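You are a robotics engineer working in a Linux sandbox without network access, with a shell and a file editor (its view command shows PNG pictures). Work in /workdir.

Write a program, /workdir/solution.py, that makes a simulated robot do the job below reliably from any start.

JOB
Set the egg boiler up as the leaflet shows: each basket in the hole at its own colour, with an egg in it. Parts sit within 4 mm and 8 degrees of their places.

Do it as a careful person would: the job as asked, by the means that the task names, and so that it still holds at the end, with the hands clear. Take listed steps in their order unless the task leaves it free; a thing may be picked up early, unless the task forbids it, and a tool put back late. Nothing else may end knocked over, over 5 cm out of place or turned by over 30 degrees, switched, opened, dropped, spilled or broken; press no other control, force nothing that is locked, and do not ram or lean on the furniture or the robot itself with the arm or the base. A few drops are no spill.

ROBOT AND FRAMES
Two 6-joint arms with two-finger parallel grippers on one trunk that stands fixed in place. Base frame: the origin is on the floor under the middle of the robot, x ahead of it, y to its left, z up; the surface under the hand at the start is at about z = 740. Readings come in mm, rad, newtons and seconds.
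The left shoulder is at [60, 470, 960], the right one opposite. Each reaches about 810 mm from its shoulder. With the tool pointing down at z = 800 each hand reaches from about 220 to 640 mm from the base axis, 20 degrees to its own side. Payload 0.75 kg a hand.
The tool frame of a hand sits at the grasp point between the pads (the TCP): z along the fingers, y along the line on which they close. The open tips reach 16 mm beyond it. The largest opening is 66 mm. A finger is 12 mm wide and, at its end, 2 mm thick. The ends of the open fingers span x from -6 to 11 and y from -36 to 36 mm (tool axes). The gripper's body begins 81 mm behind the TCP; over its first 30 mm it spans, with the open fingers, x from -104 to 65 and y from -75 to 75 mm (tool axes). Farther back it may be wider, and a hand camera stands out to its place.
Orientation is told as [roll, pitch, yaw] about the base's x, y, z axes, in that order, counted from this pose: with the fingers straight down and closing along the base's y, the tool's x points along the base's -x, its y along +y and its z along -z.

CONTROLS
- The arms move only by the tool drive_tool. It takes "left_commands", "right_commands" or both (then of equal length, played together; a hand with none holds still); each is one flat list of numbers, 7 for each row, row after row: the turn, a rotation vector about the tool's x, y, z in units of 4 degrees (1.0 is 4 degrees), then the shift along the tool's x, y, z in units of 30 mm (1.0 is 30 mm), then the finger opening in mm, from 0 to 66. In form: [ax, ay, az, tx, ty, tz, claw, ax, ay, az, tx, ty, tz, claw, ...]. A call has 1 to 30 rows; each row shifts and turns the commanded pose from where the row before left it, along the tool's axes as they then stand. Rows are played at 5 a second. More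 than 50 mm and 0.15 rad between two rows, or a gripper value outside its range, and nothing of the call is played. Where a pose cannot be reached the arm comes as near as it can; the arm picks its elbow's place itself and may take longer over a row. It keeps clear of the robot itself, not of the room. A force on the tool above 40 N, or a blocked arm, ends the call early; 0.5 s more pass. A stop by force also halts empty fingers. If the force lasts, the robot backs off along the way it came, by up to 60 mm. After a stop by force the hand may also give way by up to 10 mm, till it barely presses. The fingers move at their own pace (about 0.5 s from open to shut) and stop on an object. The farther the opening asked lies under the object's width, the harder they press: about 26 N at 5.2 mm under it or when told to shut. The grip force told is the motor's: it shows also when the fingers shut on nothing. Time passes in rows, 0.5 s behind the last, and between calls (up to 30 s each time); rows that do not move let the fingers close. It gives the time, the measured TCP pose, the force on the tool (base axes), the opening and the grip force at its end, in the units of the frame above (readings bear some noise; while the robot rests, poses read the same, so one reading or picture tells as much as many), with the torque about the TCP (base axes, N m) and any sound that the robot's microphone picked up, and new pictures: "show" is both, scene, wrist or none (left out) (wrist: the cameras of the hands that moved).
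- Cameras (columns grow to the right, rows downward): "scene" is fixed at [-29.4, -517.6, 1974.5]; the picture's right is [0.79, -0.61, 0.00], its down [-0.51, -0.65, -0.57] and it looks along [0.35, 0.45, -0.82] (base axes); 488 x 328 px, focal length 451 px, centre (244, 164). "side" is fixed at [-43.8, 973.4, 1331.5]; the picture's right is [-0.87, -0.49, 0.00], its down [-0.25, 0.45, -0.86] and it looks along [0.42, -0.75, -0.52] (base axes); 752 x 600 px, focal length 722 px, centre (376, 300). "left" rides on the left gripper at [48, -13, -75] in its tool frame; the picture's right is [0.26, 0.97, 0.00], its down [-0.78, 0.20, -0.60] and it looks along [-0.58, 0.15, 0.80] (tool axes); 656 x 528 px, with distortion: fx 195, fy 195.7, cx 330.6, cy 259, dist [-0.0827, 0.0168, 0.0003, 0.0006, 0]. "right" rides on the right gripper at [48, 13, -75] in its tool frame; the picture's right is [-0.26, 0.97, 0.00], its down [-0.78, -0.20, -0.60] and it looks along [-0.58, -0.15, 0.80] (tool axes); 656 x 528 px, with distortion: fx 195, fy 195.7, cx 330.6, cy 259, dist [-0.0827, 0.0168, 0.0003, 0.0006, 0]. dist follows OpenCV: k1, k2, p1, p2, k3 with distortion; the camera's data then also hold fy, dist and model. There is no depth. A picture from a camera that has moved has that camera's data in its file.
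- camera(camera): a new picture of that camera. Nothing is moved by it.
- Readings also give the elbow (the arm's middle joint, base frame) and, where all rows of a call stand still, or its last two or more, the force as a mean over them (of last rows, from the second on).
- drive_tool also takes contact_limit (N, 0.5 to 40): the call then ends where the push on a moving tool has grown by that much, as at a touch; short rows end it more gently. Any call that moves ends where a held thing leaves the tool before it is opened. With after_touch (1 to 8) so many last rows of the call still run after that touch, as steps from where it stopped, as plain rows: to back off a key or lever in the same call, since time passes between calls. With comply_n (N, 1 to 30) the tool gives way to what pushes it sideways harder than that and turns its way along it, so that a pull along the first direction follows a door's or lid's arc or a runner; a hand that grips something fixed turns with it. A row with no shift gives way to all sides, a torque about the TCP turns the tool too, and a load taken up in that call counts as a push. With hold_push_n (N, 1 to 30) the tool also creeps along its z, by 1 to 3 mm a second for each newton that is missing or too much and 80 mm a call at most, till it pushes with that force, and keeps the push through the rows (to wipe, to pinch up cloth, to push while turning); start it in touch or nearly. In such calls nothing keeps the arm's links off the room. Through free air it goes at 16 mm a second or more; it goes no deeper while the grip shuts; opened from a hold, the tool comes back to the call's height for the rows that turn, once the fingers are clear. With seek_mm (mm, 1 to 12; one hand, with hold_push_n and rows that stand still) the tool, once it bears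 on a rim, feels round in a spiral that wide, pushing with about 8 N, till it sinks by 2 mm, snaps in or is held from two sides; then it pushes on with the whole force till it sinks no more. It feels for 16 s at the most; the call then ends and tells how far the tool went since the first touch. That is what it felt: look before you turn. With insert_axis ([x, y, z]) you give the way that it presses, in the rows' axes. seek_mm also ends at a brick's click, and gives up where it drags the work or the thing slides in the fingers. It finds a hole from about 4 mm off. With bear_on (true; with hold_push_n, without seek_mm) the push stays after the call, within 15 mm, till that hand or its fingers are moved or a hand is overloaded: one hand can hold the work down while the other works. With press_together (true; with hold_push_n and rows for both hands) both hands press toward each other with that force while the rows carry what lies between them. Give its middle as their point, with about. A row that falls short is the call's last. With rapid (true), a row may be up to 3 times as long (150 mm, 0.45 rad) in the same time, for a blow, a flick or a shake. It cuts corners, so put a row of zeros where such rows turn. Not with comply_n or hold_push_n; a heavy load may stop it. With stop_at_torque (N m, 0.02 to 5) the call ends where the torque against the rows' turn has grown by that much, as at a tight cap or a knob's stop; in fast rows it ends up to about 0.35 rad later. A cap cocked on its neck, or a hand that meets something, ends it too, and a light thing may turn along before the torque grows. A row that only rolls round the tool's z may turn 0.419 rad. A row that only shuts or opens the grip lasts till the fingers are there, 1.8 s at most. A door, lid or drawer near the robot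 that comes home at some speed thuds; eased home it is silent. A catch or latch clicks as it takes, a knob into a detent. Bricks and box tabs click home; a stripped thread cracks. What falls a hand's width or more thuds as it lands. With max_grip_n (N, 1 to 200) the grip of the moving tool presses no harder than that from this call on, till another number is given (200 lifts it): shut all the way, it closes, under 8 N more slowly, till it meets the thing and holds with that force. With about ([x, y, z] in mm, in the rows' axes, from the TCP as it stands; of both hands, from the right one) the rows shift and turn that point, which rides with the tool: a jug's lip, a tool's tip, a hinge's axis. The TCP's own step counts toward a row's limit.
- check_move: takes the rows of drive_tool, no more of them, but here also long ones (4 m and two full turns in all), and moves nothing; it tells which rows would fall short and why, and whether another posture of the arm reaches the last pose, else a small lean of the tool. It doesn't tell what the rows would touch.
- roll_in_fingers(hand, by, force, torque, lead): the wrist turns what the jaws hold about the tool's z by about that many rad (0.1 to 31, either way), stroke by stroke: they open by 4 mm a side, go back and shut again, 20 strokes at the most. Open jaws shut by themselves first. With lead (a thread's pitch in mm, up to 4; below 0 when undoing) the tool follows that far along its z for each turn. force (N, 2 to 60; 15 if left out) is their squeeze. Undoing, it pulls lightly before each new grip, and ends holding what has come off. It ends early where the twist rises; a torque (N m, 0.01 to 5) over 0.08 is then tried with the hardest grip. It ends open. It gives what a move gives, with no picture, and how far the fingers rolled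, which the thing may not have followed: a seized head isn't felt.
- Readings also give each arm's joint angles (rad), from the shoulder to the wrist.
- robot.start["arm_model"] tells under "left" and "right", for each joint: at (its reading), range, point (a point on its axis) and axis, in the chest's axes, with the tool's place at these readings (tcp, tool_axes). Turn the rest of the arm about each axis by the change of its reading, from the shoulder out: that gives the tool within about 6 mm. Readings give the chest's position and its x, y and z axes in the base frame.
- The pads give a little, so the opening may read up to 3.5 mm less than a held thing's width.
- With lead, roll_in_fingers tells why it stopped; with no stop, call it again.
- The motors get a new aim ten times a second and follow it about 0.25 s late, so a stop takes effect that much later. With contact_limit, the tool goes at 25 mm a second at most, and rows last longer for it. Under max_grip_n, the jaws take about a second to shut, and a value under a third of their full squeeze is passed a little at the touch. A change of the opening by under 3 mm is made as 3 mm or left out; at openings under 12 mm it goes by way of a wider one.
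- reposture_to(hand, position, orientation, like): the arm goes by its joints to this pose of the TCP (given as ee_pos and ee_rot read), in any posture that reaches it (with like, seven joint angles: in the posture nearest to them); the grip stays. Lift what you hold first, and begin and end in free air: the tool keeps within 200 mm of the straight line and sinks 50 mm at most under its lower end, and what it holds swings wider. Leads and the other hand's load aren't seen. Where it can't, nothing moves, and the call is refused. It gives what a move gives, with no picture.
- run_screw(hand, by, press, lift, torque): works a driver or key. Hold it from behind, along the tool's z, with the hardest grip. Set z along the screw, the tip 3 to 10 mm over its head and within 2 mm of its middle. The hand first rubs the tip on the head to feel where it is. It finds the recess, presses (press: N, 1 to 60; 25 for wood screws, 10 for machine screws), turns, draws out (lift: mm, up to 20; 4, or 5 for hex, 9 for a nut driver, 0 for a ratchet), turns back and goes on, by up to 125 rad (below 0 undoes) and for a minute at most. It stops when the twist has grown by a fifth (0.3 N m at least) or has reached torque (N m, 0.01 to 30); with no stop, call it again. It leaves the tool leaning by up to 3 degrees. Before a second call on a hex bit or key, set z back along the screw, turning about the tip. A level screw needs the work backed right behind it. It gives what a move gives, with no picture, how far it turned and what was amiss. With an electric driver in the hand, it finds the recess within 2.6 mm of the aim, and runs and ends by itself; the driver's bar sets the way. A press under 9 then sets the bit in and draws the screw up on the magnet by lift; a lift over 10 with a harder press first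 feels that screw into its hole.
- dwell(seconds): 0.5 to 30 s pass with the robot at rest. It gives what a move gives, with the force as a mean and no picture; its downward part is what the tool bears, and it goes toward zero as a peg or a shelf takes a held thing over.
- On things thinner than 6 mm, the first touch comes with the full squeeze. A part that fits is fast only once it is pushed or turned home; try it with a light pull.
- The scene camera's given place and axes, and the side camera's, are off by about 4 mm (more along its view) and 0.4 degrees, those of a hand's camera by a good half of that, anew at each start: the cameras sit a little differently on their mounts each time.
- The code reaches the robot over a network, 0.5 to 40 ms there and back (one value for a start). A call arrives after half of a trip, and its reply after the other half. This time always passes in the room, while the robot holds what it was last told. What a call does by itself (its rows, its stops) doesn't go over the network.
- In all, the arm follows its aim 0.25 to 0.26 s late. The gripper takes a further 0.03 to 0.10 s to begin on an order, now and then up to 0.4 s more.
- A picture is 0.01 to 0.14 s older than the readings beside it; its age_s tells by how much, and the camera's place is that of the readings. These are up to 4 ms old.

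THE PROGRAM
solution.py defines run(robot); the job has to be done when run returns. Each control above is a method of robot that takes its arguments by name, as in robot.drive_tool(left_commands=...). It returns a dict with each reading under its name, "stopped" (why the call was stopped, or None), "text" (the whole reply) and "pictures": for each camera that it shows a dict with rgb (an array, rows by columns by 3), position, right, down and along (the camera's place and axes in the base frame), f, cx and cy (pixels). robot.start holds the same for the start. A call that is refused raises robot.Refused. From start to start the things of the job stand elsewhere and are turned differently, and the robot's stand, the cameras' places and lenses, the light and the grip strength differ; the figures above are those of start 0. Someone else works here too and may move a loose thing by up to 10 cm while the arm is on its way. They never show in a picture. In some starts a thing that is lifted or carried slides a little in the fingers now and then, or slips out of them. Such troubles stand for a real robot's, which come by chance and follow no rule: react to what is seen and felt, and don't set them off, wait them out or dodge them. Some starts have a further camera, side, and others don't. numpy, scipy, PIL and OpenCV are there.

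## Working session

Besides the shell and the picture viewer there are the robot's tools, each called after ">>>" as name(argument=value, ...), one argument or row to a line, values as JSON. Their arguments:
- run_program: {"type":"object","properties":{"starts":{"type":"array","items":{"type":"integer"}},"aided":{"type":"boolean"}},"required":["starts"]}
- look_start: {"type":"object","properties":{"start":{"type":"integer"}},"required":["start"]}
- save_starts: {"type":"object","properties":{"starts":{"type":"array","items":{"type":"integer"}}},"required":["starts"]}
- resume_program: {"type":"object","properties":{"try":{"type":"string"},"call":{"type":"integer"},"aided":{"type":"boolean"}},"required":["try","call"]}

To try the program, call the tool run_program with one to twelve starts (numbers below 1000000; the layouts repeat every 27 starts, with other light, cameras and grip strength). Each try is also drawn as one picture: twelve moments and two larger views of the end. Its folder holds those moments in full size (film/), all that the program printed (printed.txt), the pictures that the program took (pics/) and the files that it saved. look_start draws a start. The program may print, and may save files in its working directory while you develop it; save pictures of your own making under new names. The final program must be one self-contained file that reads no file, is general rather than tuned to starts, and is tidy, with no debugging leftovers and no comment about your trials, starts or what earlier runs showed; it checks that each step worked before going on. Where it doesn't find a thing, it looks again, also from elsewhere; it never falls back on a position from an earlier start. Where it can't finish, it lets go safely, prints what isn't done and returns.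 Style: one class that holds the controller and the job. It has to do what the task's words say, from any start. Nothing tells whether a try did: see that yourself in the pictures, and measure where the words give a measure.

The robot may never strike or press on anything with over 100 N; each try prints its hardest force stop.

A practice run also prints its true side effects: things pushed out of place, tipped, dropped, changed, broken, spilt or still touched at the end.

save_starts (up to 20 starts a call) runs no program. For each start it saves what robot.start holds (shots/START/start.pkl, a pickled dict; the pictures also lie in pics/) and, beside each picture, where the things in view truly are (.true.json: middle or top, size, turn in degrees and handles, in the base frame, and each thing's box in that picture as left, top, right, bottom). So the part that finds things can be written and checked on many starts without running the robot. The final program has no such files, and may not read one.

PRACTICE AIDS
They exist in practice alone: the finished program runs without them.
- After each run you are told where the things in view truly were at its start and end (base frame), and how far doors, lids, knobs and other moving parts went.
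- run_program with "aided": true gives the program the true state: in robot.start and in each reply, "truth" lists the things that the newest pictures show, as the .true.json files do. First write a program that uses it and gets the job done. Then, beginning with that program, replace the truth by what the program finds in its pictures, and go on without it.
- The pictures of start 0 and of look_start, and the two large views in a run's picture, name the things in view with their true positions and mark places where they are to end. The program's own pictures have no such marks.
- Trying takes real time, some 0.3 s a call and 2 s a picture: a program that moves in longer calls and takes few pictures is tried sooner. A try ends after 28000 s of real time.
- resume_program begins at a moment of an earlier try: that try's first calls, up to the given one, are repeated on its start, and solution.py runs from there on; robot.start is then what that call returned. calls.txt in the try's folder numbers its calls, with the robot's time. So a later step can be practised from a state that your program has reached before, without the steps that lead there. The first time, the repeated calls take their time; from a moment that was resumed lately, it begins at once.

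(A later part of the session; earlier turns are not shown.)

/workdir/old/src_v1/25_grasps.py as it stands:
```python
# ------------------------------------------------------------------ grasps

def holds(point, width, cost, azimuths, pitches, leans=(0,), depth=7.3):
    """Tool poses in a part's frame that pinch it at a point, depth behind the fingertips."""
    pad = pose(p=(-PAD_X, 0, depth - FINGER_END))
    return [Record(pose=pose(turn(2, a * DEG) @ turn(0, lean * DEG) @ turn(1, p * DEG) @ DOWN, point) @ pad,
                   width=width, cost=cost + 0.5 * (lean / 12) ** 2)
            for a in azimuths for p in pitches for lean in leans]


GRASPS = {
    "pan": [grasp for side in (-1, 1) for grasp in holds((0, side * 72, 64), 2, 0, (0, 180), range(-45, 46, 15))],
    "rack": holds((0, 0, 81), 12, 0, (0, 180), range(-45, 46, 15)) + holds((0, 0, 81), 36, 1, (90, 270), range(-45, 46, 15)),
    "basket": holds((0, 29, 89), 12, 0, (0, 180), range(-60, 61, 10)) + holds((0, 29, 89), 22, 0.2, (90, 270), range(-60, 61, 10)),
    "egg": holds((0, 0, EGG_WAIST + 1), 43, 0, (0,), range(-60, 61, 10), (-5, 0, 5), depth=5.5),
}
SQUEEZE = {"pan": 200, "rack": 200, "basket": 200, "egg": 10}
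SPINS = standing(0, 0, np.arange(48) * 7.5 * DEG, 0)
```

```bash
cd /workdir && wc -l src/*.py dev/*.py && cat src/10_geometry.py src/20_shapes.py
```

```text
   145 src/10_geometry.py
   184 src/20_shapes.py
    39 src/25_grasps.py
   185 src/30_image.py
   273 src/50_belief.py
   192 src/55_find.py
   105 src/60_motion.py
   123 src/70_plan.py
   233 src/80_job.py
   102 dev/20_shapes_proto.py
    69 dev/ba.py
    15 dev/ba1.py
    50 dev/ba2.py
    20 dev/c1.py
    26 dev/d1.py
    69 dev/debug.py
    19 dev/e1.py
    15 dev/err1.py
    33 dev/err2.py
     9 dev/err3.py
    11 dev/err4.py
    30 dev/exp0.py
    36 dev/exp1.py
    21 dev/exp2.py
     9 dev/exp3.py
    28 dev/fake.py
    13 dev/fing.py
    23 dev/fing2.py
    29 dev/fit1.py
    27 dev/fit2.py
    22 dev/h.py
    10 dev/hist.py
    51 dev/kin.py
    25 dev/r1.py
     9 dev/s1.py
    13 dev/s2.py
    11 dev/show.py
    24 dev/t1.py
    17 dev/t2.py
    19 dev/t3.py
    10 dev/truth.py
    38 dev/util.py
    19 dev/z1.py
  2401 total
"""Sets up the egg boiler: pan, rack, six baskets at their colours, an egg in each.

Lengths are in mm and angles in rad. A pose is a 4 x 4 matrix; the frame of a part
has its origin in the middle of its foot and z up.
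"""
from collections import Counter
from types import SimpleNamespace as Record

import cv2
import numpy as np
from scipy.linalg import block_diag
from scipy.spatial import ConvexHull
from scipy.spatial.transform import Rotation

TABLE = 740.0
UP = np.array([0.0, 0.0, 1.0])
DOWN = np.diag([-1.0, 1.0, -1.0])
DEG = np.pi / 180

HANDS = ("left", "right")
SHOULDER = {"left": np.array([60.0, 470.0, 960.0]), "right": np.array([60.0, -470.0, 960.0])}
JOINT_SIGN = {"left": np.array([-1.0, 1, 1, -1, 1, -1]), "right": np.ones(6)}
UPPER_ARM, FOREARM, HAND = np.array([59.55, 0.0, 300.0]), 300.0, 199.75
JOINT_LOW = np.array([-2.0, -1.2, 0.46, -1.75, 0.22, -2.93])
JOINT_HIGH = np.array([2.0, 1.17, 2.9, 1.75, 2.10, 2.93])


# ------------------------------------------------------------------ poses and kinematics

def unit(v):
    return v / np.maximum(np.linalg.norm(v, axis=-1, keepdims=True), 1e-9)


def turn(axis, angle):
    """Rotation matrices about the x, y or z axis (0, 1, 2), for one angle or many."""
    angle = np.asarray(angle, float)
    i, j = (axis + 1) % 3, (axis + 2) % 3
    R = np.zeros(angle.shape + (3, 3))
    R[..., axis, axis] = 1
    R[..., i, i] = R[..., j, j] = np.cos(angle)
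    R[..., j, i] = np.sin(angle)
    R[..., i, j] = -np.sin(angle)
    return R


def pose(R=np.eye(3), p=(0.0, 0.0, 0.0)):
    p = np.asarray(p, float)
    T = np.zeros(np.broadcast_shapes(R.shape[:-2], p.shape[:-1]) + (4, 4))
    T[..., :3, :3], T[..., :3, 3], T[..., 3, 3] = R, p, 1
    return T


def standing(x, y, yaw=0.0, z=TABLE):
    return pose(turn(2, yaw), np.stack(np.broadcast_arrays(x, y, z), -1))


def inverse(T):
    R = np.swapaxes(T[..., :3, :3], -1, -2)
    return pose(R, -(R @ T[..., :3, 3:])[..., 0])


def apply(T, points):
    return points @ np.swapaxes(T[..., :3, :3], -1, -2) + T[..., None, :3, 3]


def spot(T, point):
    return T[..., :3, :3] @ np.asarray(point, float) + T[..., :3, 3]


def shifted(T, offset):
    return pose(T[..., :3, :3], T[..., :3, 3] + offset)


def nudged(T, step):
    """T shifted by step[:3] and turned about its own origin by step[3:], in its parent's axes."""
    return pose(Rotation.from_rotvec(step[3:]).as_matrix() @ T[:3, :3], T[:3, 3] + step[:3])


def difference(A, B):
    """The step that nudges B into A."""
    return np.r_[A[:3, 3] - B[:3, 3], Rotation.from_matrix(A[:3, :3] @ B[:3, :3].T).as_rotvec()]


def yaw_of(T):
    return np.arctan2(T[1, 0] - T[0, 1], T[0, 0] + T[1, 1])


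def tilt_of(T):
    return np.arccos(np.clip(T[..., 2, 2], -1, 1))


def lattice(*axes):
    return np.stack(np.meshgrid(*axes, indexing="ij"), -1).reshape(-1, len(axes)).astype(float)


def arm_chain(hand, q):
    """Tool pose, joint axes and points on these axes, for one posture or many."""
    waist = turn(2, q[..., 0])
    fore = waist @ turn(1, q[..., 1] + q[..., 2])
    rolled = fore @ turn(2, q[..., 3])
    tool = rolled @ turn(1, q[..., 4]) @ turn(2, q[..., 5])
    elbow = SHOULDER[hand] + waist @ turn(1, q[..., 1]) @ UPPER_ARM
    wrist = elbow + FOREARM * fore[..., 2]
    shoulder = np.broadcast_to(SHOULDER[hand], elbow.shape)
    axes = np.stack([waist[..., 2], waist[..., 1], waist[..., 1], fore[..., 2], rolled[..., 1], tool[..., 2]], -2)
    points = np.stack([shoulder, shoulder, elbow, wrist, wrist, wrist], -2)
    return pose(tool, wrist + HAND * tool[..., 2]), axes, points


def forward(hand, q):
    return arm_chain(hand, q)[0]


def backward(hand, T):
    """Elbow-up joint angles for one tool pose or many; beyond reach the arm is straight."""
    w = T[..., :3, 3] - HAND * T[..., :3, 2] - SHOULDER[hand]
    length, kink = np.linalg.norm(UPPER_ARM), np.arctan2(UPPER_ARM[0], UPPER_ARM[2])
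    bend = np.arccos(np.clip(((w * w).sum(-1) - length ** 2 - FOREARM ** 2) / (2 * length * FOREARM), -1, 1))
    waist = np.arctan2(w[..., 1], w[..., 0])
    lift = (np.arctan2(np.hypot(w[..., 0], w[..., 1]), w[..., 2])
            - np.arctan2(FOREARM * np.sin(bend), length + FOREARM * np.cos(bend)))
    M = np.swapaxes(turn(2, waist) @ turn(1, lift + bend), -1, -2) @ T[..., :3, :3]
    return np.stack([waist, lift - kink, bend + kink, np.arctan2(M[..., 1, 2], M[..., 0, 2]),
                     tilt_of(M), np.arctan2(M[..., 2, 1], -M[..., 2, 0])], -1)


def joint_margin(q):
    return np.minimum(q - JOINT_LOW, JOINT_HIGH - q).min(-1)


def paced(hand, postures, stride):
    """Postures along a polyline, one a row, at most stride apart, that start and end gently."""
    postures = np.array(postures)
    fine = np.concatenate([np.linspace(a, b, 12) for a, b in zip(postures, postures[1:])])
    tools = forward(hand, fine)
    moves = inverse(tools[:-1]) @ tools[1:]
    effort = np.max([np.linalg.norm(moves[:, :3, 3], axis=1), 230 * Rotation.from_matrix(moves[:, :3, :3]).magnitude(),
                     200 * np.abs(np.diff(fine, axis=0)).max(1)], 0)
    done = np.r_[0, np.cumsum(effort + 1e-9)]
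    count = int(done[-1] / stride + min(2.0, done[-1] / 4)) + 1
    speeds = np.minimum(np.minimum(np.arange(1, count + 1), np.arange(count, 0, -1)), 3)
    marks = done[-1] * np.cumsum(speeds) / speeds.sum()
    return np.stack([np.interp(marks, done, angles) for angles in fine.T], -1)


# ------------------------------------------------------------------ shapes

def ring(radius, z, x=0.0, y=0.0, n=32):
    a = np.arange(n) * 2 * np.pi / n
    return np.c_[x + radius * np.cos(a), y + radius * np.sin(a), np.full(n, z)]


def oblong(hx, hy, z, x=0.0, y=0.0, radius=0.0):
    """Corners of a level rectangle, counter-clockwise, rounded by radius."""
    corners = []
    for k, (sx, sy) in enumerate(((1, 1), (-1, 1), (-1, -1), (1, -1))):
        for a in (k + np.linspace(0, 1, 4 if radius else 1)) * np.pi / 2:
            corners.append([x + sx * (hx - radius) + radius * np.cos(a), y + sy * (hy - radius) + radius * np.sin(a), z])
    return np.array(corners)


def block(hx, hy, z0, z1, x=0.0, y=0.0, radius=0.0):
    levels = [(0.0, 1.0), (0.3, 0.3), (1.0, 0.0)] if radius else [(0.0, 0.0)]
    return np.vstack([oblong(hx - inset * radius, hy - inset * radius, z, x, y, (1 - inset) * radius)
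                      for rise, inset in levels for z in (z0 + rise * radius, z1 - rise * radius)])


def edge_pieces(starts, ends, outward, face_a, face_b, colour, step=6.0):
    """Cuts edges into short pieces. A piece shows when just one of its two faces does."""
    counts = np.ceil(np.linalg.norm(ends - starts, axis=1) / step).astype(int)
    i = np.repeat(np.arange(len(starts)), counts)
    span = (ends - starts)[i] / counts[i, None]
    middle = starts[i] + span * (np.concatenate([np.arange(n) for n in counts]) + 0.5)[:, None]
    return Record(middle=middle, span=span, outward=unit(outward)[i], face_a=face_a[i], face_b=face_b[i], colour=colour)


def solid(points, colour=None, mouth=None):
    """A convex body. With a colour its outline is looked for; mouth is the half size of an open top."""
    hull = ConvexHull(points)
    planes, face = np.unique(np.round(hull.equations, 5), axis=0, return_inverse=True)
    face = face.ravel()
    i, k = np.nonzero((hull.neighbors > np.arange(len(face))[:, None]) & (face[hull.neighbors] != face[:, None]))
    a, b = planes[face[i]], planes[face[hull.neighbors[i, k]]]
    edges = edge_pieces(points[hull.simplices[i, (k + 1) % 3]], points[hull.simplices[i, (k + 2) % 3]],
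                        (a + b)[:, :3], a, b, colour)
    low, high = points.min(0), points.max(0)
    return Record(planes=planes, edges=edges, mouth=mouth, centre=(low + high) / 2, half=(high - low) / 2,
                  corners=points[hull.vertices], wire=np.vstack([points[hull.vertices], edges.middle]))


def drawn(loop, colour, hole=False):
    """The border of a flat patch, or of a hole in one, counter-clockwise as seen."""
    ends = np.roll(loop, -1, 0)
    normal = unit(np.cross(loop, ends).sum(0))
    face = np.tile(np.r_[normal, -normal @ loop[0]], (len(loop), 1))
    never = np.tile([0.0, 0.0, 0.0, -1.0], (len(loop), 1))
    return edge_pieces(loop, ends, np.cross(ends - loop, normal) * (-1 if hole else 1), face, never, colour)


def turned(profile, x=0.0, y=0.0, n=32):
    return np.vstack([ring(radius, z, x, y, n) for radius, z in profile])


def walls(inner_low, inner_high, thickness):
    """Four walls around a hollow that is given by its lower and upper rectangle."""
    inner = np.stack([inner_low, inner_high])
    corners = np.concatenate([inner, inner + thickness * np.sign(inner) * [1, 1, 0]])
    return [solid(corners[:, [k, k - 1]].reshape(-1, 3)) for k in range(4)]


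def shape(solids, patches=(), bulk=None):
    """solids and patches tell how a thing looks, bulk what room it takes."""
    edges = [s.edges for s in solids if s.edges.colour] + list(patches)
    corners = np.vstack([body.corners for body in bulk or solids])
    for part in edges:
        part.telling = part.colour != "steel" and part.middle[:, 2].min() > 68
    return Record(solids=solids, edges=edges, bulk=bulk or solids, corners=corners, half=-corners[:, :2].min(0))


SEATS = {"red": (-1, 1), "yellow": (0, 1), "green": (1, 1), "blue": (-1, -1), "white": (0, -1), "purple": (1, -1)}
HOLE_X, HOLE_Y = 63.0, 34.0
CUP_X, CUP_Y, CUP_FLOOR = 66.0, 33.0, 3.9
BOILER_FLOOR, PAN_FLOOR, BASKET_FLOOR = 20.0, 4.0, 4.0
EGG_LENGTH, EGG_RADIUS, EGG_WAIST = 56.0, 21.5, 25.5


def boiler_shape():
    marks = [drawn(oblong(20.3, 7.4, 68.2, HOLE_X * i, 86 * j), colour) for colour, (i, j) in SEATS.items()]
    label = oblong(118, 26.5, 96.1, 0, 34.2)[:, [0, 2, 1]] * [1, -1, 1]
    bulk = walls(oblong(107, 74.5, 0), oblong(107, 74.5, 68), np.array([18, 21.5, 0]))
    return shape([solid(block(124.8, 95.7, 0.5, 68), "black", mouth=(107, 74.5))],
                 marks + [drawn(label, "black", hole=True)], bulk)


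def pan_shape():
    rim = oblong(105.3, 72.8, 69.4, radius=5)
    return shape([solid(np.vstack([oblong(101, 68.5, 0, radius=5), rim]), mouth=(105, 72.5))],
                 [drawn(rim, "steel"), drawn(oblong(97, 64.6, 4.4), "steel")],
                 walls(oblong(99.5, 67, 0), oblong(104.5, 72, 70), 1.5))


def rack_shape():
    holes = [drawn(ring(25.8, 15, HOLE_X * i, HOLE_Y * j), "steel", hole=True) for i, j in SEATS.values()]
    plate, stem = solid(block(98, 65.5, 0, 15)), solid(block(12, 2, 15, 70))
    return shape([plate, stem, solid(block(17.8, 5.8, 70, 92, radius=2), "black")],
                 holes + [drawn(oblong(98, 65.5, 15), "steel")], [plate, stem, solid(block(18, 6, 70, 92))])


def basket_shape(colour):
    profile = ((22, 0), (25, 20.9))
    stem = solid(block(5, 1, 18, 76, y=24.5))
    tab = solid(block(10.85, 5.8, 76.4, 102, y=29, radius=2.5), colour)
    return shape([solid(turned(profile), colour, mouth=(25, 25)), stem, tab],
                 [drawn(ring(25, 20.9), colour)],
                 [solid(turned(profile, n=16)), stem, solid(block(11, 6, 76, 102, y=29))])


def egg_shape():
    def profile(n):
        a = np.linspace(0.08, np.pi - 0.08, n)
        return np.c_[21.4 * np.sin(a) * (1 + 0.12 * np.cos(a)), EGG_LENGTH / 2 * (1 - np.cos(a))]

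    return shape([solid(turned(profile(19), n=28), "egg")], bulk=[solid(turned(profile(9), n=12))])


def flat_shape():
    cups = [solid(turned(((29, 3), (25.2, 19)), CUP_X * i, CUP_Y * j, 16), mouth=(25, 25)) for i, j in SEATS.values()]
    rims = [drawn(ring(25.3, 19, CUP_X * i, CUP_Y * j), "white") for i, j in SEATS.values()]
    return shape([solid(block(97.3, 63.3, 0, 3))] + cups, rims + [drawn(oblong(97.3, 63.3, 3), "white")])


def leaflet_shape():
    sheet = np.array([[-210, -96, 3], [210, -96, 3], [210, 50, 263], [-210, 50, 263.0]])
    return shape([solid(np.vstack([sheet, oblong(210, 96, 0)]))], [drawn(sheet, "paper")])


SHAPES = {"boiler": boiler_shape(), "pan": pan_shape(), "rack": rack_shape(), "egg": egg_shape(),
          "flat": flat_shape(), "leaflet": leaflet_shape(), **{colour: basket_shape(colour) for colour in SEATS}}


def finger(side, sections, colour=None):
    """Part of a shut finger, from cross-sections (z, least x, most x, inner y, outer y)."""
    return solid(np.array([[x, side * y, z] for z, *xy in sections for x in xy[:2] for y in xy[2:]]), colour)


FINGER_TIP = [(16.3, -1.7, 8.0, 0.3, 2.3), (-38, -20.9, 18.7, 5.5, 27.2)]
FINGER_ROOT = [FINGER_TIP[1], (-51, -24, 29, 4, 27.5), (-60, -23, 28, 4, 27.5), (-81, -16, 21, 4, 27.5)]
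FINGERS = {side: shape([finger(side, FINGER_TIP, "black"), finger(side, FINGER_ROOT)]) for side in (-1, 1)}
PALM = [solid(block(24, 75, -112, -80)), solid(block(26, 26, -225, -112)),
        solid(np.array([[x, y, z] for x, z in ((-104, -126), (-94, -103), (-55, -120), (-20, -125), (-20, -150), (-65, -150))
                        for y in (-24.0, 24.0)]))]
LENS_BOX = {hand: solid(np.array([[x, y + dy, z] for x, z in ((24, -90), (24, -82), (56, -66), (69, -82), (53, -96))
                                  for dy in (-13.0, 13.0)]))
            for hand, y in (("left", -14), ("right", 14))}
PAD_X, FINGER_END = 3.0, 16.3
PLATFORM = solid(block(300, 700, 700, 835, x=-80))


def gripper(hand, opening):
    """The bodies of a hand, each with its pose in the tool frame."""
    fingers = [(body, pose(p=(0, side * opening / 2, 0))) for side in FINGERS for body in FINGERS[side].solids]
    return fingers + [(body, np.eye(4)) for body in PALM + [LENS_BOX[hand]]]


def distance_to(body, points):
    """A lower bound of the distance from a convex body; below zero inside it."""
    planes = body.planes.astype(np.float32)
    flat = points.reshape(-1, 3).astype(np.float32)
    return (planes[:, :3] @ flat.T + planes[:, 3:]).max(0).reshape(points.shape[:-1])


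def clearance(bodies, tools, obstacles, enough, floor=TABLE):
    """For each tool pose, the least gap (up to enough) between the tool's bodies and the room."""
    least = np.full(len(tools), float(enough))
    for body, place in bodies:
        T = tools @ place
        least = np.minimum(least, apply(T, body.corners)[..., 2].min(1) - floor)
        centres, radius = spot(T, body.centre), np.linalg.norm(body.half)
        for other, where in obstacles:
            back = inverse(where)
            near = np.flatnonzero((distance_to(other, apply(back, centres)) - radius < least) & (least > -4))
            if len(near):
                relative = back @ T[near]
                gap = np.minimum(distance_to(other, apply(relative, body.corners)).min(1),
                                 distance_to(body, apply(inverse(relative), other.wire)).min(1))
                least[near] = np.minimum(least[near], gap)
    return least
```

```bash
cd /workdir && cat src/25_grasps.py src/30_image.py
```

```text
# ------------------------------------------------------------------ how parts rest and how they are held

def spins(count, span=360):
    return standing(0, 0, np.arange(count) * span * DEG / count, 0)


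def holds(point, width, cost, azimuths, pitches, leans=(0,), depth=7.3):
    """Tool poses in a part's frame that pinch it at a point, depth behind the fingertips."""
    pad = pose(p=(-PAD_X, 0, depth - FINGER_END))
    return [Record(pose=pose(turn(2, a * DEG) @ turn(0, lean * DEG) @ turn(1, p * DEG) @ DOWN, point) @ pad,
                   width=width, cost=cost + 0.5 * (lean / 12) ** 2)
            for a in azimuths for p in pitches for lean in leans]


def egg_at(tilt, height):
    return pose(turn(1, tilt * DEG), height * UP) @ pose(p=-EGG_LENGTH / 2 * UP)


GRASPS = {
    "pan": [grasp for side in (-1, 1) for grasp in holds((0, side * 72, 63), 3, 0, (0, 180), range(-45, 46, 15))],
    "rack": holds((0, 0, 81), 12, 0, (0, 180), range(-45, 46, 15)) + holds((0, 0, 81), 36, 1, (90, 270), range(-45, 46, 15)),
    "basket": holds((0, 29, 89), 12, 0, (0, 180), range(-60, 61, 10)) + holds((0, 29, 89), 22, 0.2, (90, 270), range(-60, 61, 10)),
    "egg": holds((0, 0, EGG_WAIST + 0.5), 43, 0, (0,), range(-110, 111, 10), (-5, 0, 5), depth=6),
}
SQUEEZE = {"pan": 200, "rack": 200, "basket": 200, "egg": 10}
WEIGHT = {"pan": 0.25, "rack": 0.12, "basket": 0.02, "egg": 0.06}
CONTENTS = {"boiler": ("pan", "rack", "basket", "egg"), "pan": ("rack", "basket", "egg"), "rack": ("basket", "egg"),
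            "basket": ("egg",), "flat": ("egg",)}
FLOORS = {"boiler": BOILER_FLOOR, "pan": PAN_FLOOR, "basket": BASKET_FLOOR, "flat": CUP_FLOOR}
EGG_LYING = egg_at(97, 21.3)

# For each kind: the mesh of the search in mm, the height of a point that shows its colour, and its poses at rest.
SEARCH = {
    "boiler": (14, 30, spins(36)), "leaflet": (24, 100, spins(45)[29:40]), "pan": (14, 30, spins(18, 180)),
    "rack": (12, 15, spins(20, 180)), "flat": (12, 10, spins(20, 180)), "basket": (5, 18, spins(36)),
    "egg": (5, 25, np.concatenate([spins(1), spins(6, 180) @ EGG_LYING])),
}


# ------------------------------------------------------------------ pictures

TABLE_RGB = np.array([136.0, 156.0, 132.0])
HUES = {"red": (2, 11, 0.45), "egg": (30, 9, 0.28), "yellow": (52, 8, 0.47), "green": (128, 20, 0.42),
        "blue": (220, 16, 0.4), "purple": (268, 18, 0.3)}
ROUNDS = ((1.0, 0.2), (0.3, 0.05), (0.05, 0.01))
ARM_RADIUS = 48.0


def project(lens, camera, points):
    """Pixel places of points, and whether each lies in the picture."""
    local = (points - camera[:3, 3]) @ camera[:3, :3]
    depth = np.maximum(local[..., 2], 1.0)
    x, y = local[..., 0] / depth, local[..., 1] / depth
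    k1, k2, p1, p2, k3 = lens.dist
    r2 = x * x + y * y
    gain = 1 + r2 * (k1 + r2 * (k2 + r2 * k3))
    u = lens.fx * (x * gain + 2 * p1 * x * y + p2 * (r2 + 2 * x * x)) + lens.cx - 0.5
    v = lens.fy * (y * gain + p1 * (r2 + 2 * y * y) + 2 * p2 * x * y) + lens.cy - 0.5
    return np.stack([u, v], -1), (local[..., 2] > 10) & (u > 3) & (u < lens.width - 4) & (v > 3) & (v < lens.height - 4)


def sample(image, pixels):
    flat = np.clip(pixels, -1e3, 1e4).astype(np.float32).reshape(-1, 2)
    grid = np.pad(flat, ((0, 1024 - len(flat) % 1024), (0, 0))).reshape(-1, 1024, 2)
    values = cv2.remap(image, grid, None, cv2.INTER_LINEAR, borderMode=cv2.BORDER_REPLICATE)
    return values.reshape((-1,) + image.shape[2:])[:len(flat)].reshape(pixels.shape[:-1] + image.shape[2:])


def ramp(value, low, high):
    return np.clip((value - low) / (high - low), 0, 1)


def colour_maps(rgb):
    """For each colour, how much each pixel of a white-balanced picture looks like it (0 to 1)."""
    hue, saturation, value = cv2.split(cv2.cvtColor(rgb, cv2.COLOR_RGB2HSV))

    def tinted(centre, width, least):
        off = np.abs((hue - centre + 180) % 360 - 180)
        return ramp(off, width + 6, width) * ramp(saturation, least * 0.7, least * 1.1) * ramp(value, 15, 35)

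    maps = {name: tinted(*spec) for name, spec in HUES.items()}
    red, green, blue = cv2.split(rgb)
    maps["table"] = ramp(np.maximum(red, blue) / (green + 1), 0.95, 0.905) * ramp(saturation, 0.45, 0.33) * ramp(value, 40, 70)
    plain = ramp(saturation, 0.4, 0.28) * (1 - maps["table"])
    maps["steel"] = plain * ramp(value, 25, 50)
    maps["white"] = plain * ramp(value, 70, 110)
    maps["paper"] = maps["white"] * ramp(blue - red, 10, 2) * ramp(saturation, 0.2, 0.15)
    maps["black"] = np.maximum(ramp(value, 60, 40), plain * ramp(value, 125, 85))
    return maps


def hidden_by(body, T, eye, points, margin):
    """Which points a convex body at pose T, grown by margin, hides from the eye."""
    start = (eye - T[:3, 3]) @ T[:3, :3]
    rays = (points - eye) @ T[:3, :3]
    length = np.linalg.norm(rays, axis=1)
    rays = rays / length[:, None]
    ahead = body.centre - start
    along = np.clip(rays @ ahead, 0, length)
    near = np.linalg.norm(ahead - rays * along[:, None], axis=1) < np.linalg.norm(body.half) + margin
    hidden = np.zeros(len(points), bool)
    if near.any():
        rays, length = rays[near], length[near]
        slope = rays @ body.planes[:, :3].T + 1e-12
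        reach = (margin - body.planes[:, :3] @ start - body.planes[:, 3]) / slope
        enter = np.where(slope < 0, reach, 0).max(1)
        leave = np.where(slope > 0, reach, np.inf).min(1)
        blocked = (enter < leave) & (enter < length - 1)
        if body.mouth:
            entry = start + rays * enter[:, None] - body.centre
            through_mouth = (entry[:, 2] > body.half[2] + margin - 0.01) & (np.abs(entry[:, :2]) < body.mouth).all(1)
            blocked &= ~(through_mouth & (leave > length - 2))
        hidden[near] = blocked
    return hidden


def showing(edges, T, eye):
    """Which pieces of an edge set are turned so that they make an edge for the eye."""
    local = np.r_[(eye - T[:3, 3]) @ T[:3, :3], 1.0]
    return (edges.face_a @ local > 0) != (edges.face_b @ local > 0)


def edge_candidates(view, edges, reach, keep=4):
    """Offsets along the edges' normals at which the picture has an edge, and how well each suits."""
    pixels, normals, colours = edges.pixels, edges.normals, edges.colours
    steps = np.arange(-reach - 2, reach + 2.25, 0.5)
    line = pixels[:, None] + normals[:, None] * steps[:, None]
    aside = normals[:, None, ::-1] * [1, -1]
    profile = sum(sample(view.tone, line + k * aside) for k in (-1, 0, 1)) / 3
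    slope = np.linalg.norm(profile[:, 2:] - profile[:, :-2], axis=2)
    own = np.zeros(line.shape[:2])
    for colour in set(colours):
        own[colours == colour] = sample(view.maps[colour], line[colours == colour])
    before, here, after = slope[:, 2:-4], slope[:, 3:-3], slope[:, 4:-2]
    quality = ((here >= before) & (here > after)) * here ** 2 / (here ** 2 + 0.4 ** 2)
    quality *= (0.15 + 0.85 * own[:, :-8]) * (1 - 0.7 * own[:, 8:])
    offset = steps[4:-4] + 0.25 * np.clip((after - before) / np.maximum(2 * here - before - after, 1e-6), -1, 1)
    best = np.argsort(-quality, axis=1)[:, :keep]
    return np.take_along_axis(offset, best, 1), np.take_along_axis(quality, best, 1)


def in_sight(view, items, points, owners, arm_radius):
    """Which points are hidden neither by the items nor by an arm. owners index into items."""
    eye = view.camera[:3, 3]
    rays, length = unit(points - eye), np.linalg.norm(points - eye, axis=1)
    balls = view.arm_points - eye
    along = rays @ balls.T
    free = ~(((balls ** 2).sum(1) - along ** 2 < arm_radius ** 2) & (along > 0) & (along < length[:, None])).any(1)
    for k, (_, look, T) in enumerate(items):
        for body in look.solids:
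            for chosen, margin in ((free & (owners != k), 1.5), (free & (owners == k), -0.3)):
                if chosen.any():
                    free[chosen] = ~hidden_by(body, T, eye, points[chosen], margin)
    return free


def outline(view, items, wanted, arms=True):
    """The pieces of edge that a view should show of the wanted items, and how a shift moves each across itself."""
    parts = []
    for k in wanted:
        _, look, T = items[k]
        for edges in look.edges:
            on = showing(edges, T, view.camera[:3, 3])
            parts.append((apply(T, edges.middle[on]), edges.span[on] @ T[:3, :3].T, edges.outward[on] @ T[:3, :3].T,
                          np.full(on.sum(), k), np.full(on.sum(), edges.colour), np.full(on.sum(), edges.telling)))
    columns = [np.concatenate(column) for column in zip(*parts)]
    keep = project(view.lens, view.camera, columns[0])[1]
    keep[keep] = in_sight(view, items, columns[0][keep], columns[3][keep], ARM_RADIUS * arms)
    points, spans, outward, owners, colours, telling = (column[keep] for column in columns)
    pixels = project(view.lens, view.camera, points)[0]
    slopes = np.stack([project(view.lens, view.camera, points + 0.01 * axis)[0] - pixels for axis in np.eye(3)], -1) / 0.01
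    tangents = np.einsum("nij,nj->ni", slopes, spans)
    normals = unit(tangents)[:, ::-1] * [1, -1]
    normals *= np.sign(np.einsum("ni,nij,nj->n", normals, slopes, outward))[:, None]
    return Record(points=points, pixels=pixels, normals=normals, colours=colours, owners=owners, telling=telling,
                  pulls=np.einsum("ni,nij->nj", normals, slopes),
                  weights=np.minimum(1, np.linalg.norm(tangents, axis=1) / 5))


def search_reach(rows, prior, share):
    """How many pixels to either side an edge may lie."""
    return int(np.clip(2.5 * share * np.sqrt(((rows @ prior) * rows).sum(1).max(initial=0)), 4, 28))


def align(rows, weights, offsets, quality, prior, moved, shares):
    """One round of a robust fit of edges that have several candidates each.

    rows tell how the state moves each edge; it has already moved from its prior mean by moved.
    Gives the further step, the new covariance and how well each edge was found.
    """
    spread = np.sqrt(np.maximum(((rows @ prior) * rows).sum(1), 0))
    step = np.zeros_like(moved)
    for share in np.geomspace(*shares, 7):
        blur = np.hypot(np.minimum(share * spread, 15), 1.0 + share)
        votes = quality * np.exp(-0.5 * ((offsets - (rows @ step)[:, None]) / blur[:, None]) ** 2)
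        found = votes.sum(1) / (votes.sum(1) + 0.15)
        measured = (votes * offsets).sum(1) / (votes.sum(1) + 1e-12) + rows @ moved
        weighted = rows.T * (found * weights / blur ** 2)
        posterior = np.linalg.solve(np.eye(len(prior)) + prior @ (weighted @ rows), prior)
        step = posterior @ (weighted @ measured) - moved
    votes = (quality * np.exp(-0.5 * (offsets - (rows @ step)[:, None]) ** 2)).sum(1)
    return step, (posterior + posterior.T) / 2, votes / (votes + 0.15)


def agreement(found, weights, telling):
    """How well a thing's edges were found, from 0 to about 0.85. Its handle or marks have to agree as well."""
    whole = weights @ found / (weights.sum() + 1e-9)
    return min(whole, 0.1 + ((weights * telling) @ found + whole) / (weights @ telling + 1))


def contrast(view, edges, moves, margin):
    """For each move of the edges, how much more of their colour lies just inside them than just outside."""
    score = np.zeros(len(moves))
    for colour in set(edges.colours):
        own = np.flatnonzero(edges.colours == colour)
        some = own[::len(own) // 40 + 1]
        weights = edges.weights[some] * edges.weights[own].sum() / edges.weights[some].sum()
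        for side in (-1, 1):
            points = edges.points[some] + side * margin * unit(edges.pulls[some])
            pixels, inside = project(view.lens, view.camera, apply(moves, points))
            score -= side * ((sample(view.maps[colour], pixels) - 0.5) * inside) @ weights
    return score
```

```bash
cd /workdir && cat src/50_belief.py
```

```text
# ------------------------------------------------------------------ the controller and the job

ARM_DOUBT = np.r_[np.array([0.6, 0.5, 0.5, 2.5, 2.5, 2.5]) * DEG, 8, 8, 4, 0.3 * DEG, 0.3 * DEG, 0]
SAG = np.array([0, 2.8, 1.6, 15, 11, 0]) * 1e-3
FRICTION = np.array([1.5, 12, 5.5, 2.2, 2.2, 2.5]) * 1e-3
PARKED = np.array([0.0, -0.45, 1.7, 0.0, 1.55, 0.0])
LANDMARKS = ("boiler", "pan", "rack", "red", "yellow", "green", "blue", "purple")
LOOKOUTS = [lattice(x, (170, 370, 570, -20, -190, -360), TABLE) for x in (460, 660, 310)]
REGRIP_COST = 2.5
TRIES = 9
SEATED = (3.6, 6 * DEG, 5.5 * DEG)
CLOSE_ABOVE, BEARING, SHUT = 24.0, 7.0, 1.0
GOOD_MATCH, POOR_MATCH, NO_MATCH = 0.55, 0.45, 0.25


def doubt(across, height, tilt, yaw):
    """The covariance of a pose, from standard deviations in mm and degrees."""
    return np.diag([across, across, height, tilt * DEG, tilt * DEG, yaw * DEG]) ** 2


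AT_REST, ADRIFT = doubt(4, 0.3, 0.3, 6), doubt(5, 5, 8, 8)


class EggBoilerJob:
    """Tracks the parts and the errors of arms and cameras in one Kalman filter, and does the job.

    A step that does not work out raises a RuntimeError; the job is then planned anew from what is seen.
    """

    def __init__(self, robot):
        self.robot = robot
        self.reading = robot.start
        self.covariance = np.zeros((0, 0))
        self.arms, self.cameras, self.things, self.tries = {}, {}, {}, Counter()
        for hand in HANDS:
            self.arms[hand] = Record(slot=self.add_slot(np.diag(ARM_DOUBT) ** 2), error=np.zeros(12), load=None, opening=66.0,
                                     goal=self.joints(hand), aim=None, anchored=False, drag=np.zeros(6), trim=np.zeros(6))
        for name, picture in robot.start["pictures"].items():
            axes = np.column_stack([picture["right"], picture["down"], picture["along"]])
            mount = pose(Rotation.from_matrix(axes).as_matrix(), picture["position"])
            if name in HANDS:
                mount = inverse(self.read_tool(name)) @ mount
            spread = doubt(1.5, 2, 0.2, 0.2) if name in HANDS else doubt(5, 5, 0.4, 0.4)
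            self.cameras[name] = Record(slot=self.add_slot(spread), pose=mount, gain=1.0, oriented=name not in HANDS)
        self.jitter = Record(slot=self.add_slot(np.zeros((6, 6))), pose=np.eye(4))
        for name in [*LANDMARKS, *(f"egg {k + 1}" for k in range(len(SEATS))), "flat", "white", "leaflet"]:
            look = name.split()[0]
            self.things[name] = Record(name=name, kind="basket" if name in SEATS else look, shape=SHAPES[look],
                                       slot=self.add_slot(np.zeros((6, 6))), pose=None, lost=True, holder=None,
                                       vague=False, shown=0.0, match=0.0)

    # -------------------------------------------------------------- belief

    def add_slot(self, covariance):
        size = len(self.covariance)
        self.covariance = np.pad(self.covariance, (0, len(covariance)))
        self.covariance[size:, size:] = covariance
        return slice(size, size + len(covariance))

    def believe(self, item, T, covariance):
        """Starts the estimate of a pose afresh."""
        item.pose, item.lost = T, False
        self.covariance[item.slot] = self.covariance[:, item.slot] = 0
        self.loosen(item, covariance)

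    def loosen(self, item, covariance):
        self.covariance[item.slot, item.slot] += covariance

    def correct(self, step):
        for arm in self.arms.values():
            arm.error = arm.error + step[arm.slot]
        for item in [*self.cameras.values(), self.jitter, *self.known()]:
            item.pose = nudged(item.pose, step[item.slot])

    def known(self, kind=None):
        return [thing for thing in self.things.values() if not thing.lost and kind in (None, thing.kind)]

    def where(self, thing):
        return self.tool(thing.holder) @ thing.pose if thing.holder else thing.pose

    def covers(self, thing, points, margin=0.0):
        """Which points lie over or under a thing."""
        return (np.abs(apply(inverse(self.where(thing)), points)[:, :2]) < thing.shape.half + margin).all(1)

    def contents(self, base):
        """The things that stand in another one."""
        return [thing for thing in self.things.values()
                if thing.kind in CONTENTS.get(base.kind, ()) and thing.pose is not None and base.pose is not None
                and not thing.holder and self.covers(base, thing.pose[None, :3, 3])[0]]

    def relocate(self, thing, T, covariance):
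        """Believes a thing to be elsewhere, and what stands in it to have gone along."""
        for content in [] if thing.holder else self.contents(thing):
            self.believe(content, T @ inverse(thing.pose) @ content.pose, doubt(2, 0.5, 0.5, 2))
        self.believe(thing, T, covariance)

    def floor_under(self, thing, points):
        """The height at which a thing would stand at each of these points."""
        heights = np.full(len(points), TABLE)
        for base in self.known():
            if base.kind in FLOORS and thing.kind in CONTENTS[base.kind] and not base.holder:
                heights = np.maximum(heights, self.covers(base, points) * (base.pose[2, 3] + FLOORS[base.kind]))
        return heights

    def level(self, thing):
        """Takes a thing that seems to stand nearly flat on what is under it to stand quite so."""
        T = thing.pose
        off = np.r_[self.floor_under(thing, T[None, :3, 3]) - T[2, 3], np.cross(T[:3, 2], UP)[:2]]
        if abs(off[0]) < 4.5 and tilt_of(T) < (12 if thing.kind == "egg" else 5) * DEG:
            rows = thing.slot.start + np.arange(2, 5)
            P = self.covariance
            gain = P[:, rows] @ np.linalg.inv(P[np.ix_(rows, rows)] + AT_REST[2:5, 2:5])
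            self.correct(gain @ off)
            self.covariance = P - gain @ P[rows]

    @staticmethod
    def slack(thing, share):
        """The covariance of a held part's sliding and swivelling between the pads."""
        lever = thing.pose[:3, 3] - (PAD_X, 0, 10)
        G = np.block([[np.eye(3), np.cross(np.eye(3), lever).T], [np.zeros((3, 3)), np.eye(3)]])
        G = G * share * np.array([1, 0.3, 1, (2 if thing.kind == "pan" else 0.7) * DEG, 2 * DEG, DEG])
        return G @ G.T

    def read_tool(self, hand):
        R = Rotation.from_euler("xyz", self.reading[hand + "_ee_rot"]).as_matrix() @ DOWN
        return pose(R, self.reading[hand + "_ee_pos"])

    def joints(self, hand):
        return np.delete(self.reading[hand + "_joint angles"], 2) * JOINT_SIGN[hand]

    def width(self, hand):
        return self.reading[hand + "_gripper_width"]

    def footing(self, hand):
        """How the whole arm stands off its nominal place."""
        shoulder = pose(p=SHOULDER[hand])
        return nudged(shoulder, self.arms[hand].error[6:]) @ inverse(shoulder)

    def tool(self, hand, q=None):
        """The true tool pose at the joint readings q (the present ones if left out)."""
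        q = self.joints(hand) if q is None else q
        return self.footing(hand) @ forward(hand, q + self.arms[hand].error[:6])

    def posture(self, hand, T):
        """The joint readings at which the tool truly has the pose T."""
        return backward(hand, inverse(self.footing(hand)) @ T) - self.arms[hand].error[:6]

    def near_posture(self, hand, T, like):
        """A posture within the joints' range for the tool pose T; at the end of its reach the tool leans."""
        tip = pose(p=self.tip(hand))
        for _ in range(60):
            q = self.posture(hand, T)
            if q[2] > JOINT_LOW[2]:
                break
            lean = 0.005 * unit(np.cross(T[:3, 2], T[:3, 3] - SHOULDER[hand]))
            T = nudged(T @ tip, np.r_[0, 0, 0, lean]) @ inverse(tip)
        q[5] = like[5] + (q[5] - like[5] + np.pi) % (2 * np.pi) - np.pi
        return np.clip(q, JOINT_LOW - 0.04, JOINT_HIGH + 0.04)

    def tip(self, hand):
        """The point that has to be led exactly, in the tool frame: between the pads, or the foot of the load."""
        load = self.arms[hand].load
        return load.pose[:3, 3] if load else np.array([PAD_X, 0, 10])

    # -------------------------------------------------------------- tracking

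    def develop(self, name, picture):
        """A view: a picture, white-balanced on the table top, with its colour maps and the robot's readings."""
        rgb = np.asarray(picture["rgb"], np.float32)
        lens = Record(fx=picture["f"], fy=picture.get("fy", picture["f"]), cx=picture["cx"], cy=picture["cy"],
                      dist=picture.get("dist", np.zeros(5)), width=rgb.shape[1],
                      height=rgb.shape[0] * (0.86 if name in HANDS else 1))
        view = Record(name=name, lens=lens, jitter=np.eye(4), postures={hand: self.joints(hand) for hand in HANDS},
                      widths={hand: self.width(hand) for hand in HANDS})
        self.situate(view)
        pixels, inside = project(lens, view.camera, lattice(range(260, 800, 10), range(-450, 750, 10), TABLE))
        colours = sample(rgb, pixels)[inside]
        greenish = colours[(colours[:, 1] > 0.54 * (colours[:, 0] + colours[:, 2])) & (colours[:, 1] > 50)]
        camera = self.cameras[name]
        if len(greenish) > 100:
            camera.gain = (TABLE_RGB / np.median(greenish, 0)).astype(np.float32)
        rgb = cv2.GaussianBlur(rgb * camera.gain, (0, 0), 0.6)
        view.tone, view.maps = np.sqrt(rgb + 4), colour_maps(rgb)
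        return view

    def situate(self, view):
        """Notes in a view where its camera and the robot's parts are believed to have been."""
        view.tools, view.robot, bends = {}, [], []
        for hand, q in view.postures.items():
            T = view.tools[hand] = self.tool(hand, q) @ (view.jitter if hand == view.name else np.eye(4))
            for side, look in FINGERS.items():
                watched = hand == view.name and self.arms[hand].opening > 0
                view.robot.append((None, Record(solids=look.solids, edges=look.edges if watched else []),
                                   T @ pose(p=(0, side * view.widths[hand] / 2, 0))))
            if hand != view.name:
                view.robot.append((None, Record(solids=PALM + [LENS_BOX[hand]], edges=[]), T))
            bends.append([SHOULDER[hand] - 130 * UP, *arm_chain(hand, q)[2][1:4]])
        view.arm_points = np.linspace(np.array(bends)[:, :-1], np.array(bends)[:, 1:], 8).reshape(-1, 3)
        view.camera = view.tools.get(view.name, np.eye(4)) @ self.cameras[view.name].pose

    def scenery(self, view, but=None):
        """All that a view may show, as (thing or None, shape, pose)."""
        return [(thing, thing.shape, view.tools.get(thing.holder, np.eye(4)) @ thing.pose)
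                for thing in self.known() if thing is not but] + view.robot

    def sensitivity(self, view, thing):
        """How the state moves a thing (None: the camera's fingers) as a view shows it, as a twist."""
        def twist(origin, R=np.eye(3)):
            return np.block([[R, np.cross(origin, R.T).T], [np.zeros((3, 3)), R]])

        def of_arm(hand):
            G = np.zeros((6, len(self.covariance)))
            if hand in HANDS:
                arm = self.arms[hand]
                _, axes, points = arm_chain(hand, view.postures[hand] + arm.error[:6])
                G[:, arm.slot] = np.hstack([np.vstack([np.cross(points, axes).T, axes.T]), twist(SHOULDER[hand])])
                if hand == view.name:
                    G[:, self.jitter.slot] = twist(view.tools[hand][:3, 3], view.tools[hand][:3, :3])
            return G

        def of_item(item, hand):
            G, parent = of_arm(hand), view.tools.get(hand, np.eye(4))
            G[:, item.slot] = twist((parent @ item.pose)[:3, 3], parent[:3, :3])
            return G

        moved = of_item(thing, thing.holder) if thing else of_arm(view.name)
        return moved - of_item(self.cameras[view.name], view.name)

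    def track(self, view, rounds=ROUNDS):
        """Fits the belief to the edges in a view. Notes for each thing how much of it shows, and how well."""
        self.believe(self.jitter, view.jitter, doubt(0.4, 0.4, 0.1, 0.1))
        self.situate(view)
        things = self.known()
        prior, moved = self.covariance, np.zeros(len(self.covariance))
        trust = np.ones(len(self.scenery(view)))
        for shares in rounds if things else ():
            items = self.scenery(view)
            edges = outline(view, items, [k for k, item in enumerate(items) if item[1] is not SHAPES["leaflet"]])
            screws = np.c_[edges.pulls, np.cross(edges.points, edges.pulls)]
            rows = np.zeros((len(screws), len(prior)))
            for k in set(edges.owners):
                rows[edges.owners == k] = screws[edges.owners == k] @ self.sensitivity(view, items[k][0])
            candidates = edge_candidates(view, edges, search_reach(rows, prior, shares[0]))
            step, self.covariance, found = align(rows, edges.weights * trust[edges.owners], *candidates, prior, moved, shares)
            self.correct(step)
            moved, view.jitter = moved + step, self.jitter.pose
            self.situate(view)
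            for k, thing in enumerate(things):
                weights = edges.weights * (edges.owners == k)
                thing.shown, thing.match = weights.sum(), agreement(found, weights, edges.telling)
                trust[k] = ramp(thing.match, 0.15, 0.35)
            view.edges, view.found = edges, found  # DEBUG

    def fit(self, thing, T, prior, views):
        """Fits one thing's pose to the edges in some views, which may disagree a little. The belief stays as it is."""
        joint = block_diag(prior, np.eye(3 * len(views)) * (len(views) > 1) * 0.7)
        moved = np.zeros(len(joint))
        for shares in ROUNDS:
            parts = []
            for view, own, offset in zip(views, np.eye(len(views)), moved[6:].reshape(-1, 3)):
                parent = view.tools.get(thing.holder, np.eye(4))
                edges = outline(view, [(thing, thing.shape, parent @ shifted(T, offset))] + self.scenery(view, thing), [0])
                pulls = edges.pulls @ parent[:3, :3]
                rows = np.c_[pulls, np.cross(apply(inverse(parent), edges.points) - T[:3, 3], pulls), np.kron(own, pulls)]
                candidates = edge_candidates(view, edges, search_reach(rows, joint, shares[0]))
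                parts.append((rows, edges.weights, edges.telling, *candidates))
            rows, weights, telling, offsets, quality = (np.concatenate(column) for column in zip(*parts))
            step, _, found = align(rows, weights, offsets, quality, joint, moved, shares)
            T, moved = nudged(T, step[:6]), moved + step
        close = (quality * np.exp(-2 * (offsets - (rows @ step)[:, None]) ** 2)).max(1)
        return Record(pose=T, prior=prior, shown=weights.sum(), match=agreement(found, weights, telling),
                      closeness=weights @ close / (weights.sum() + 1))
```

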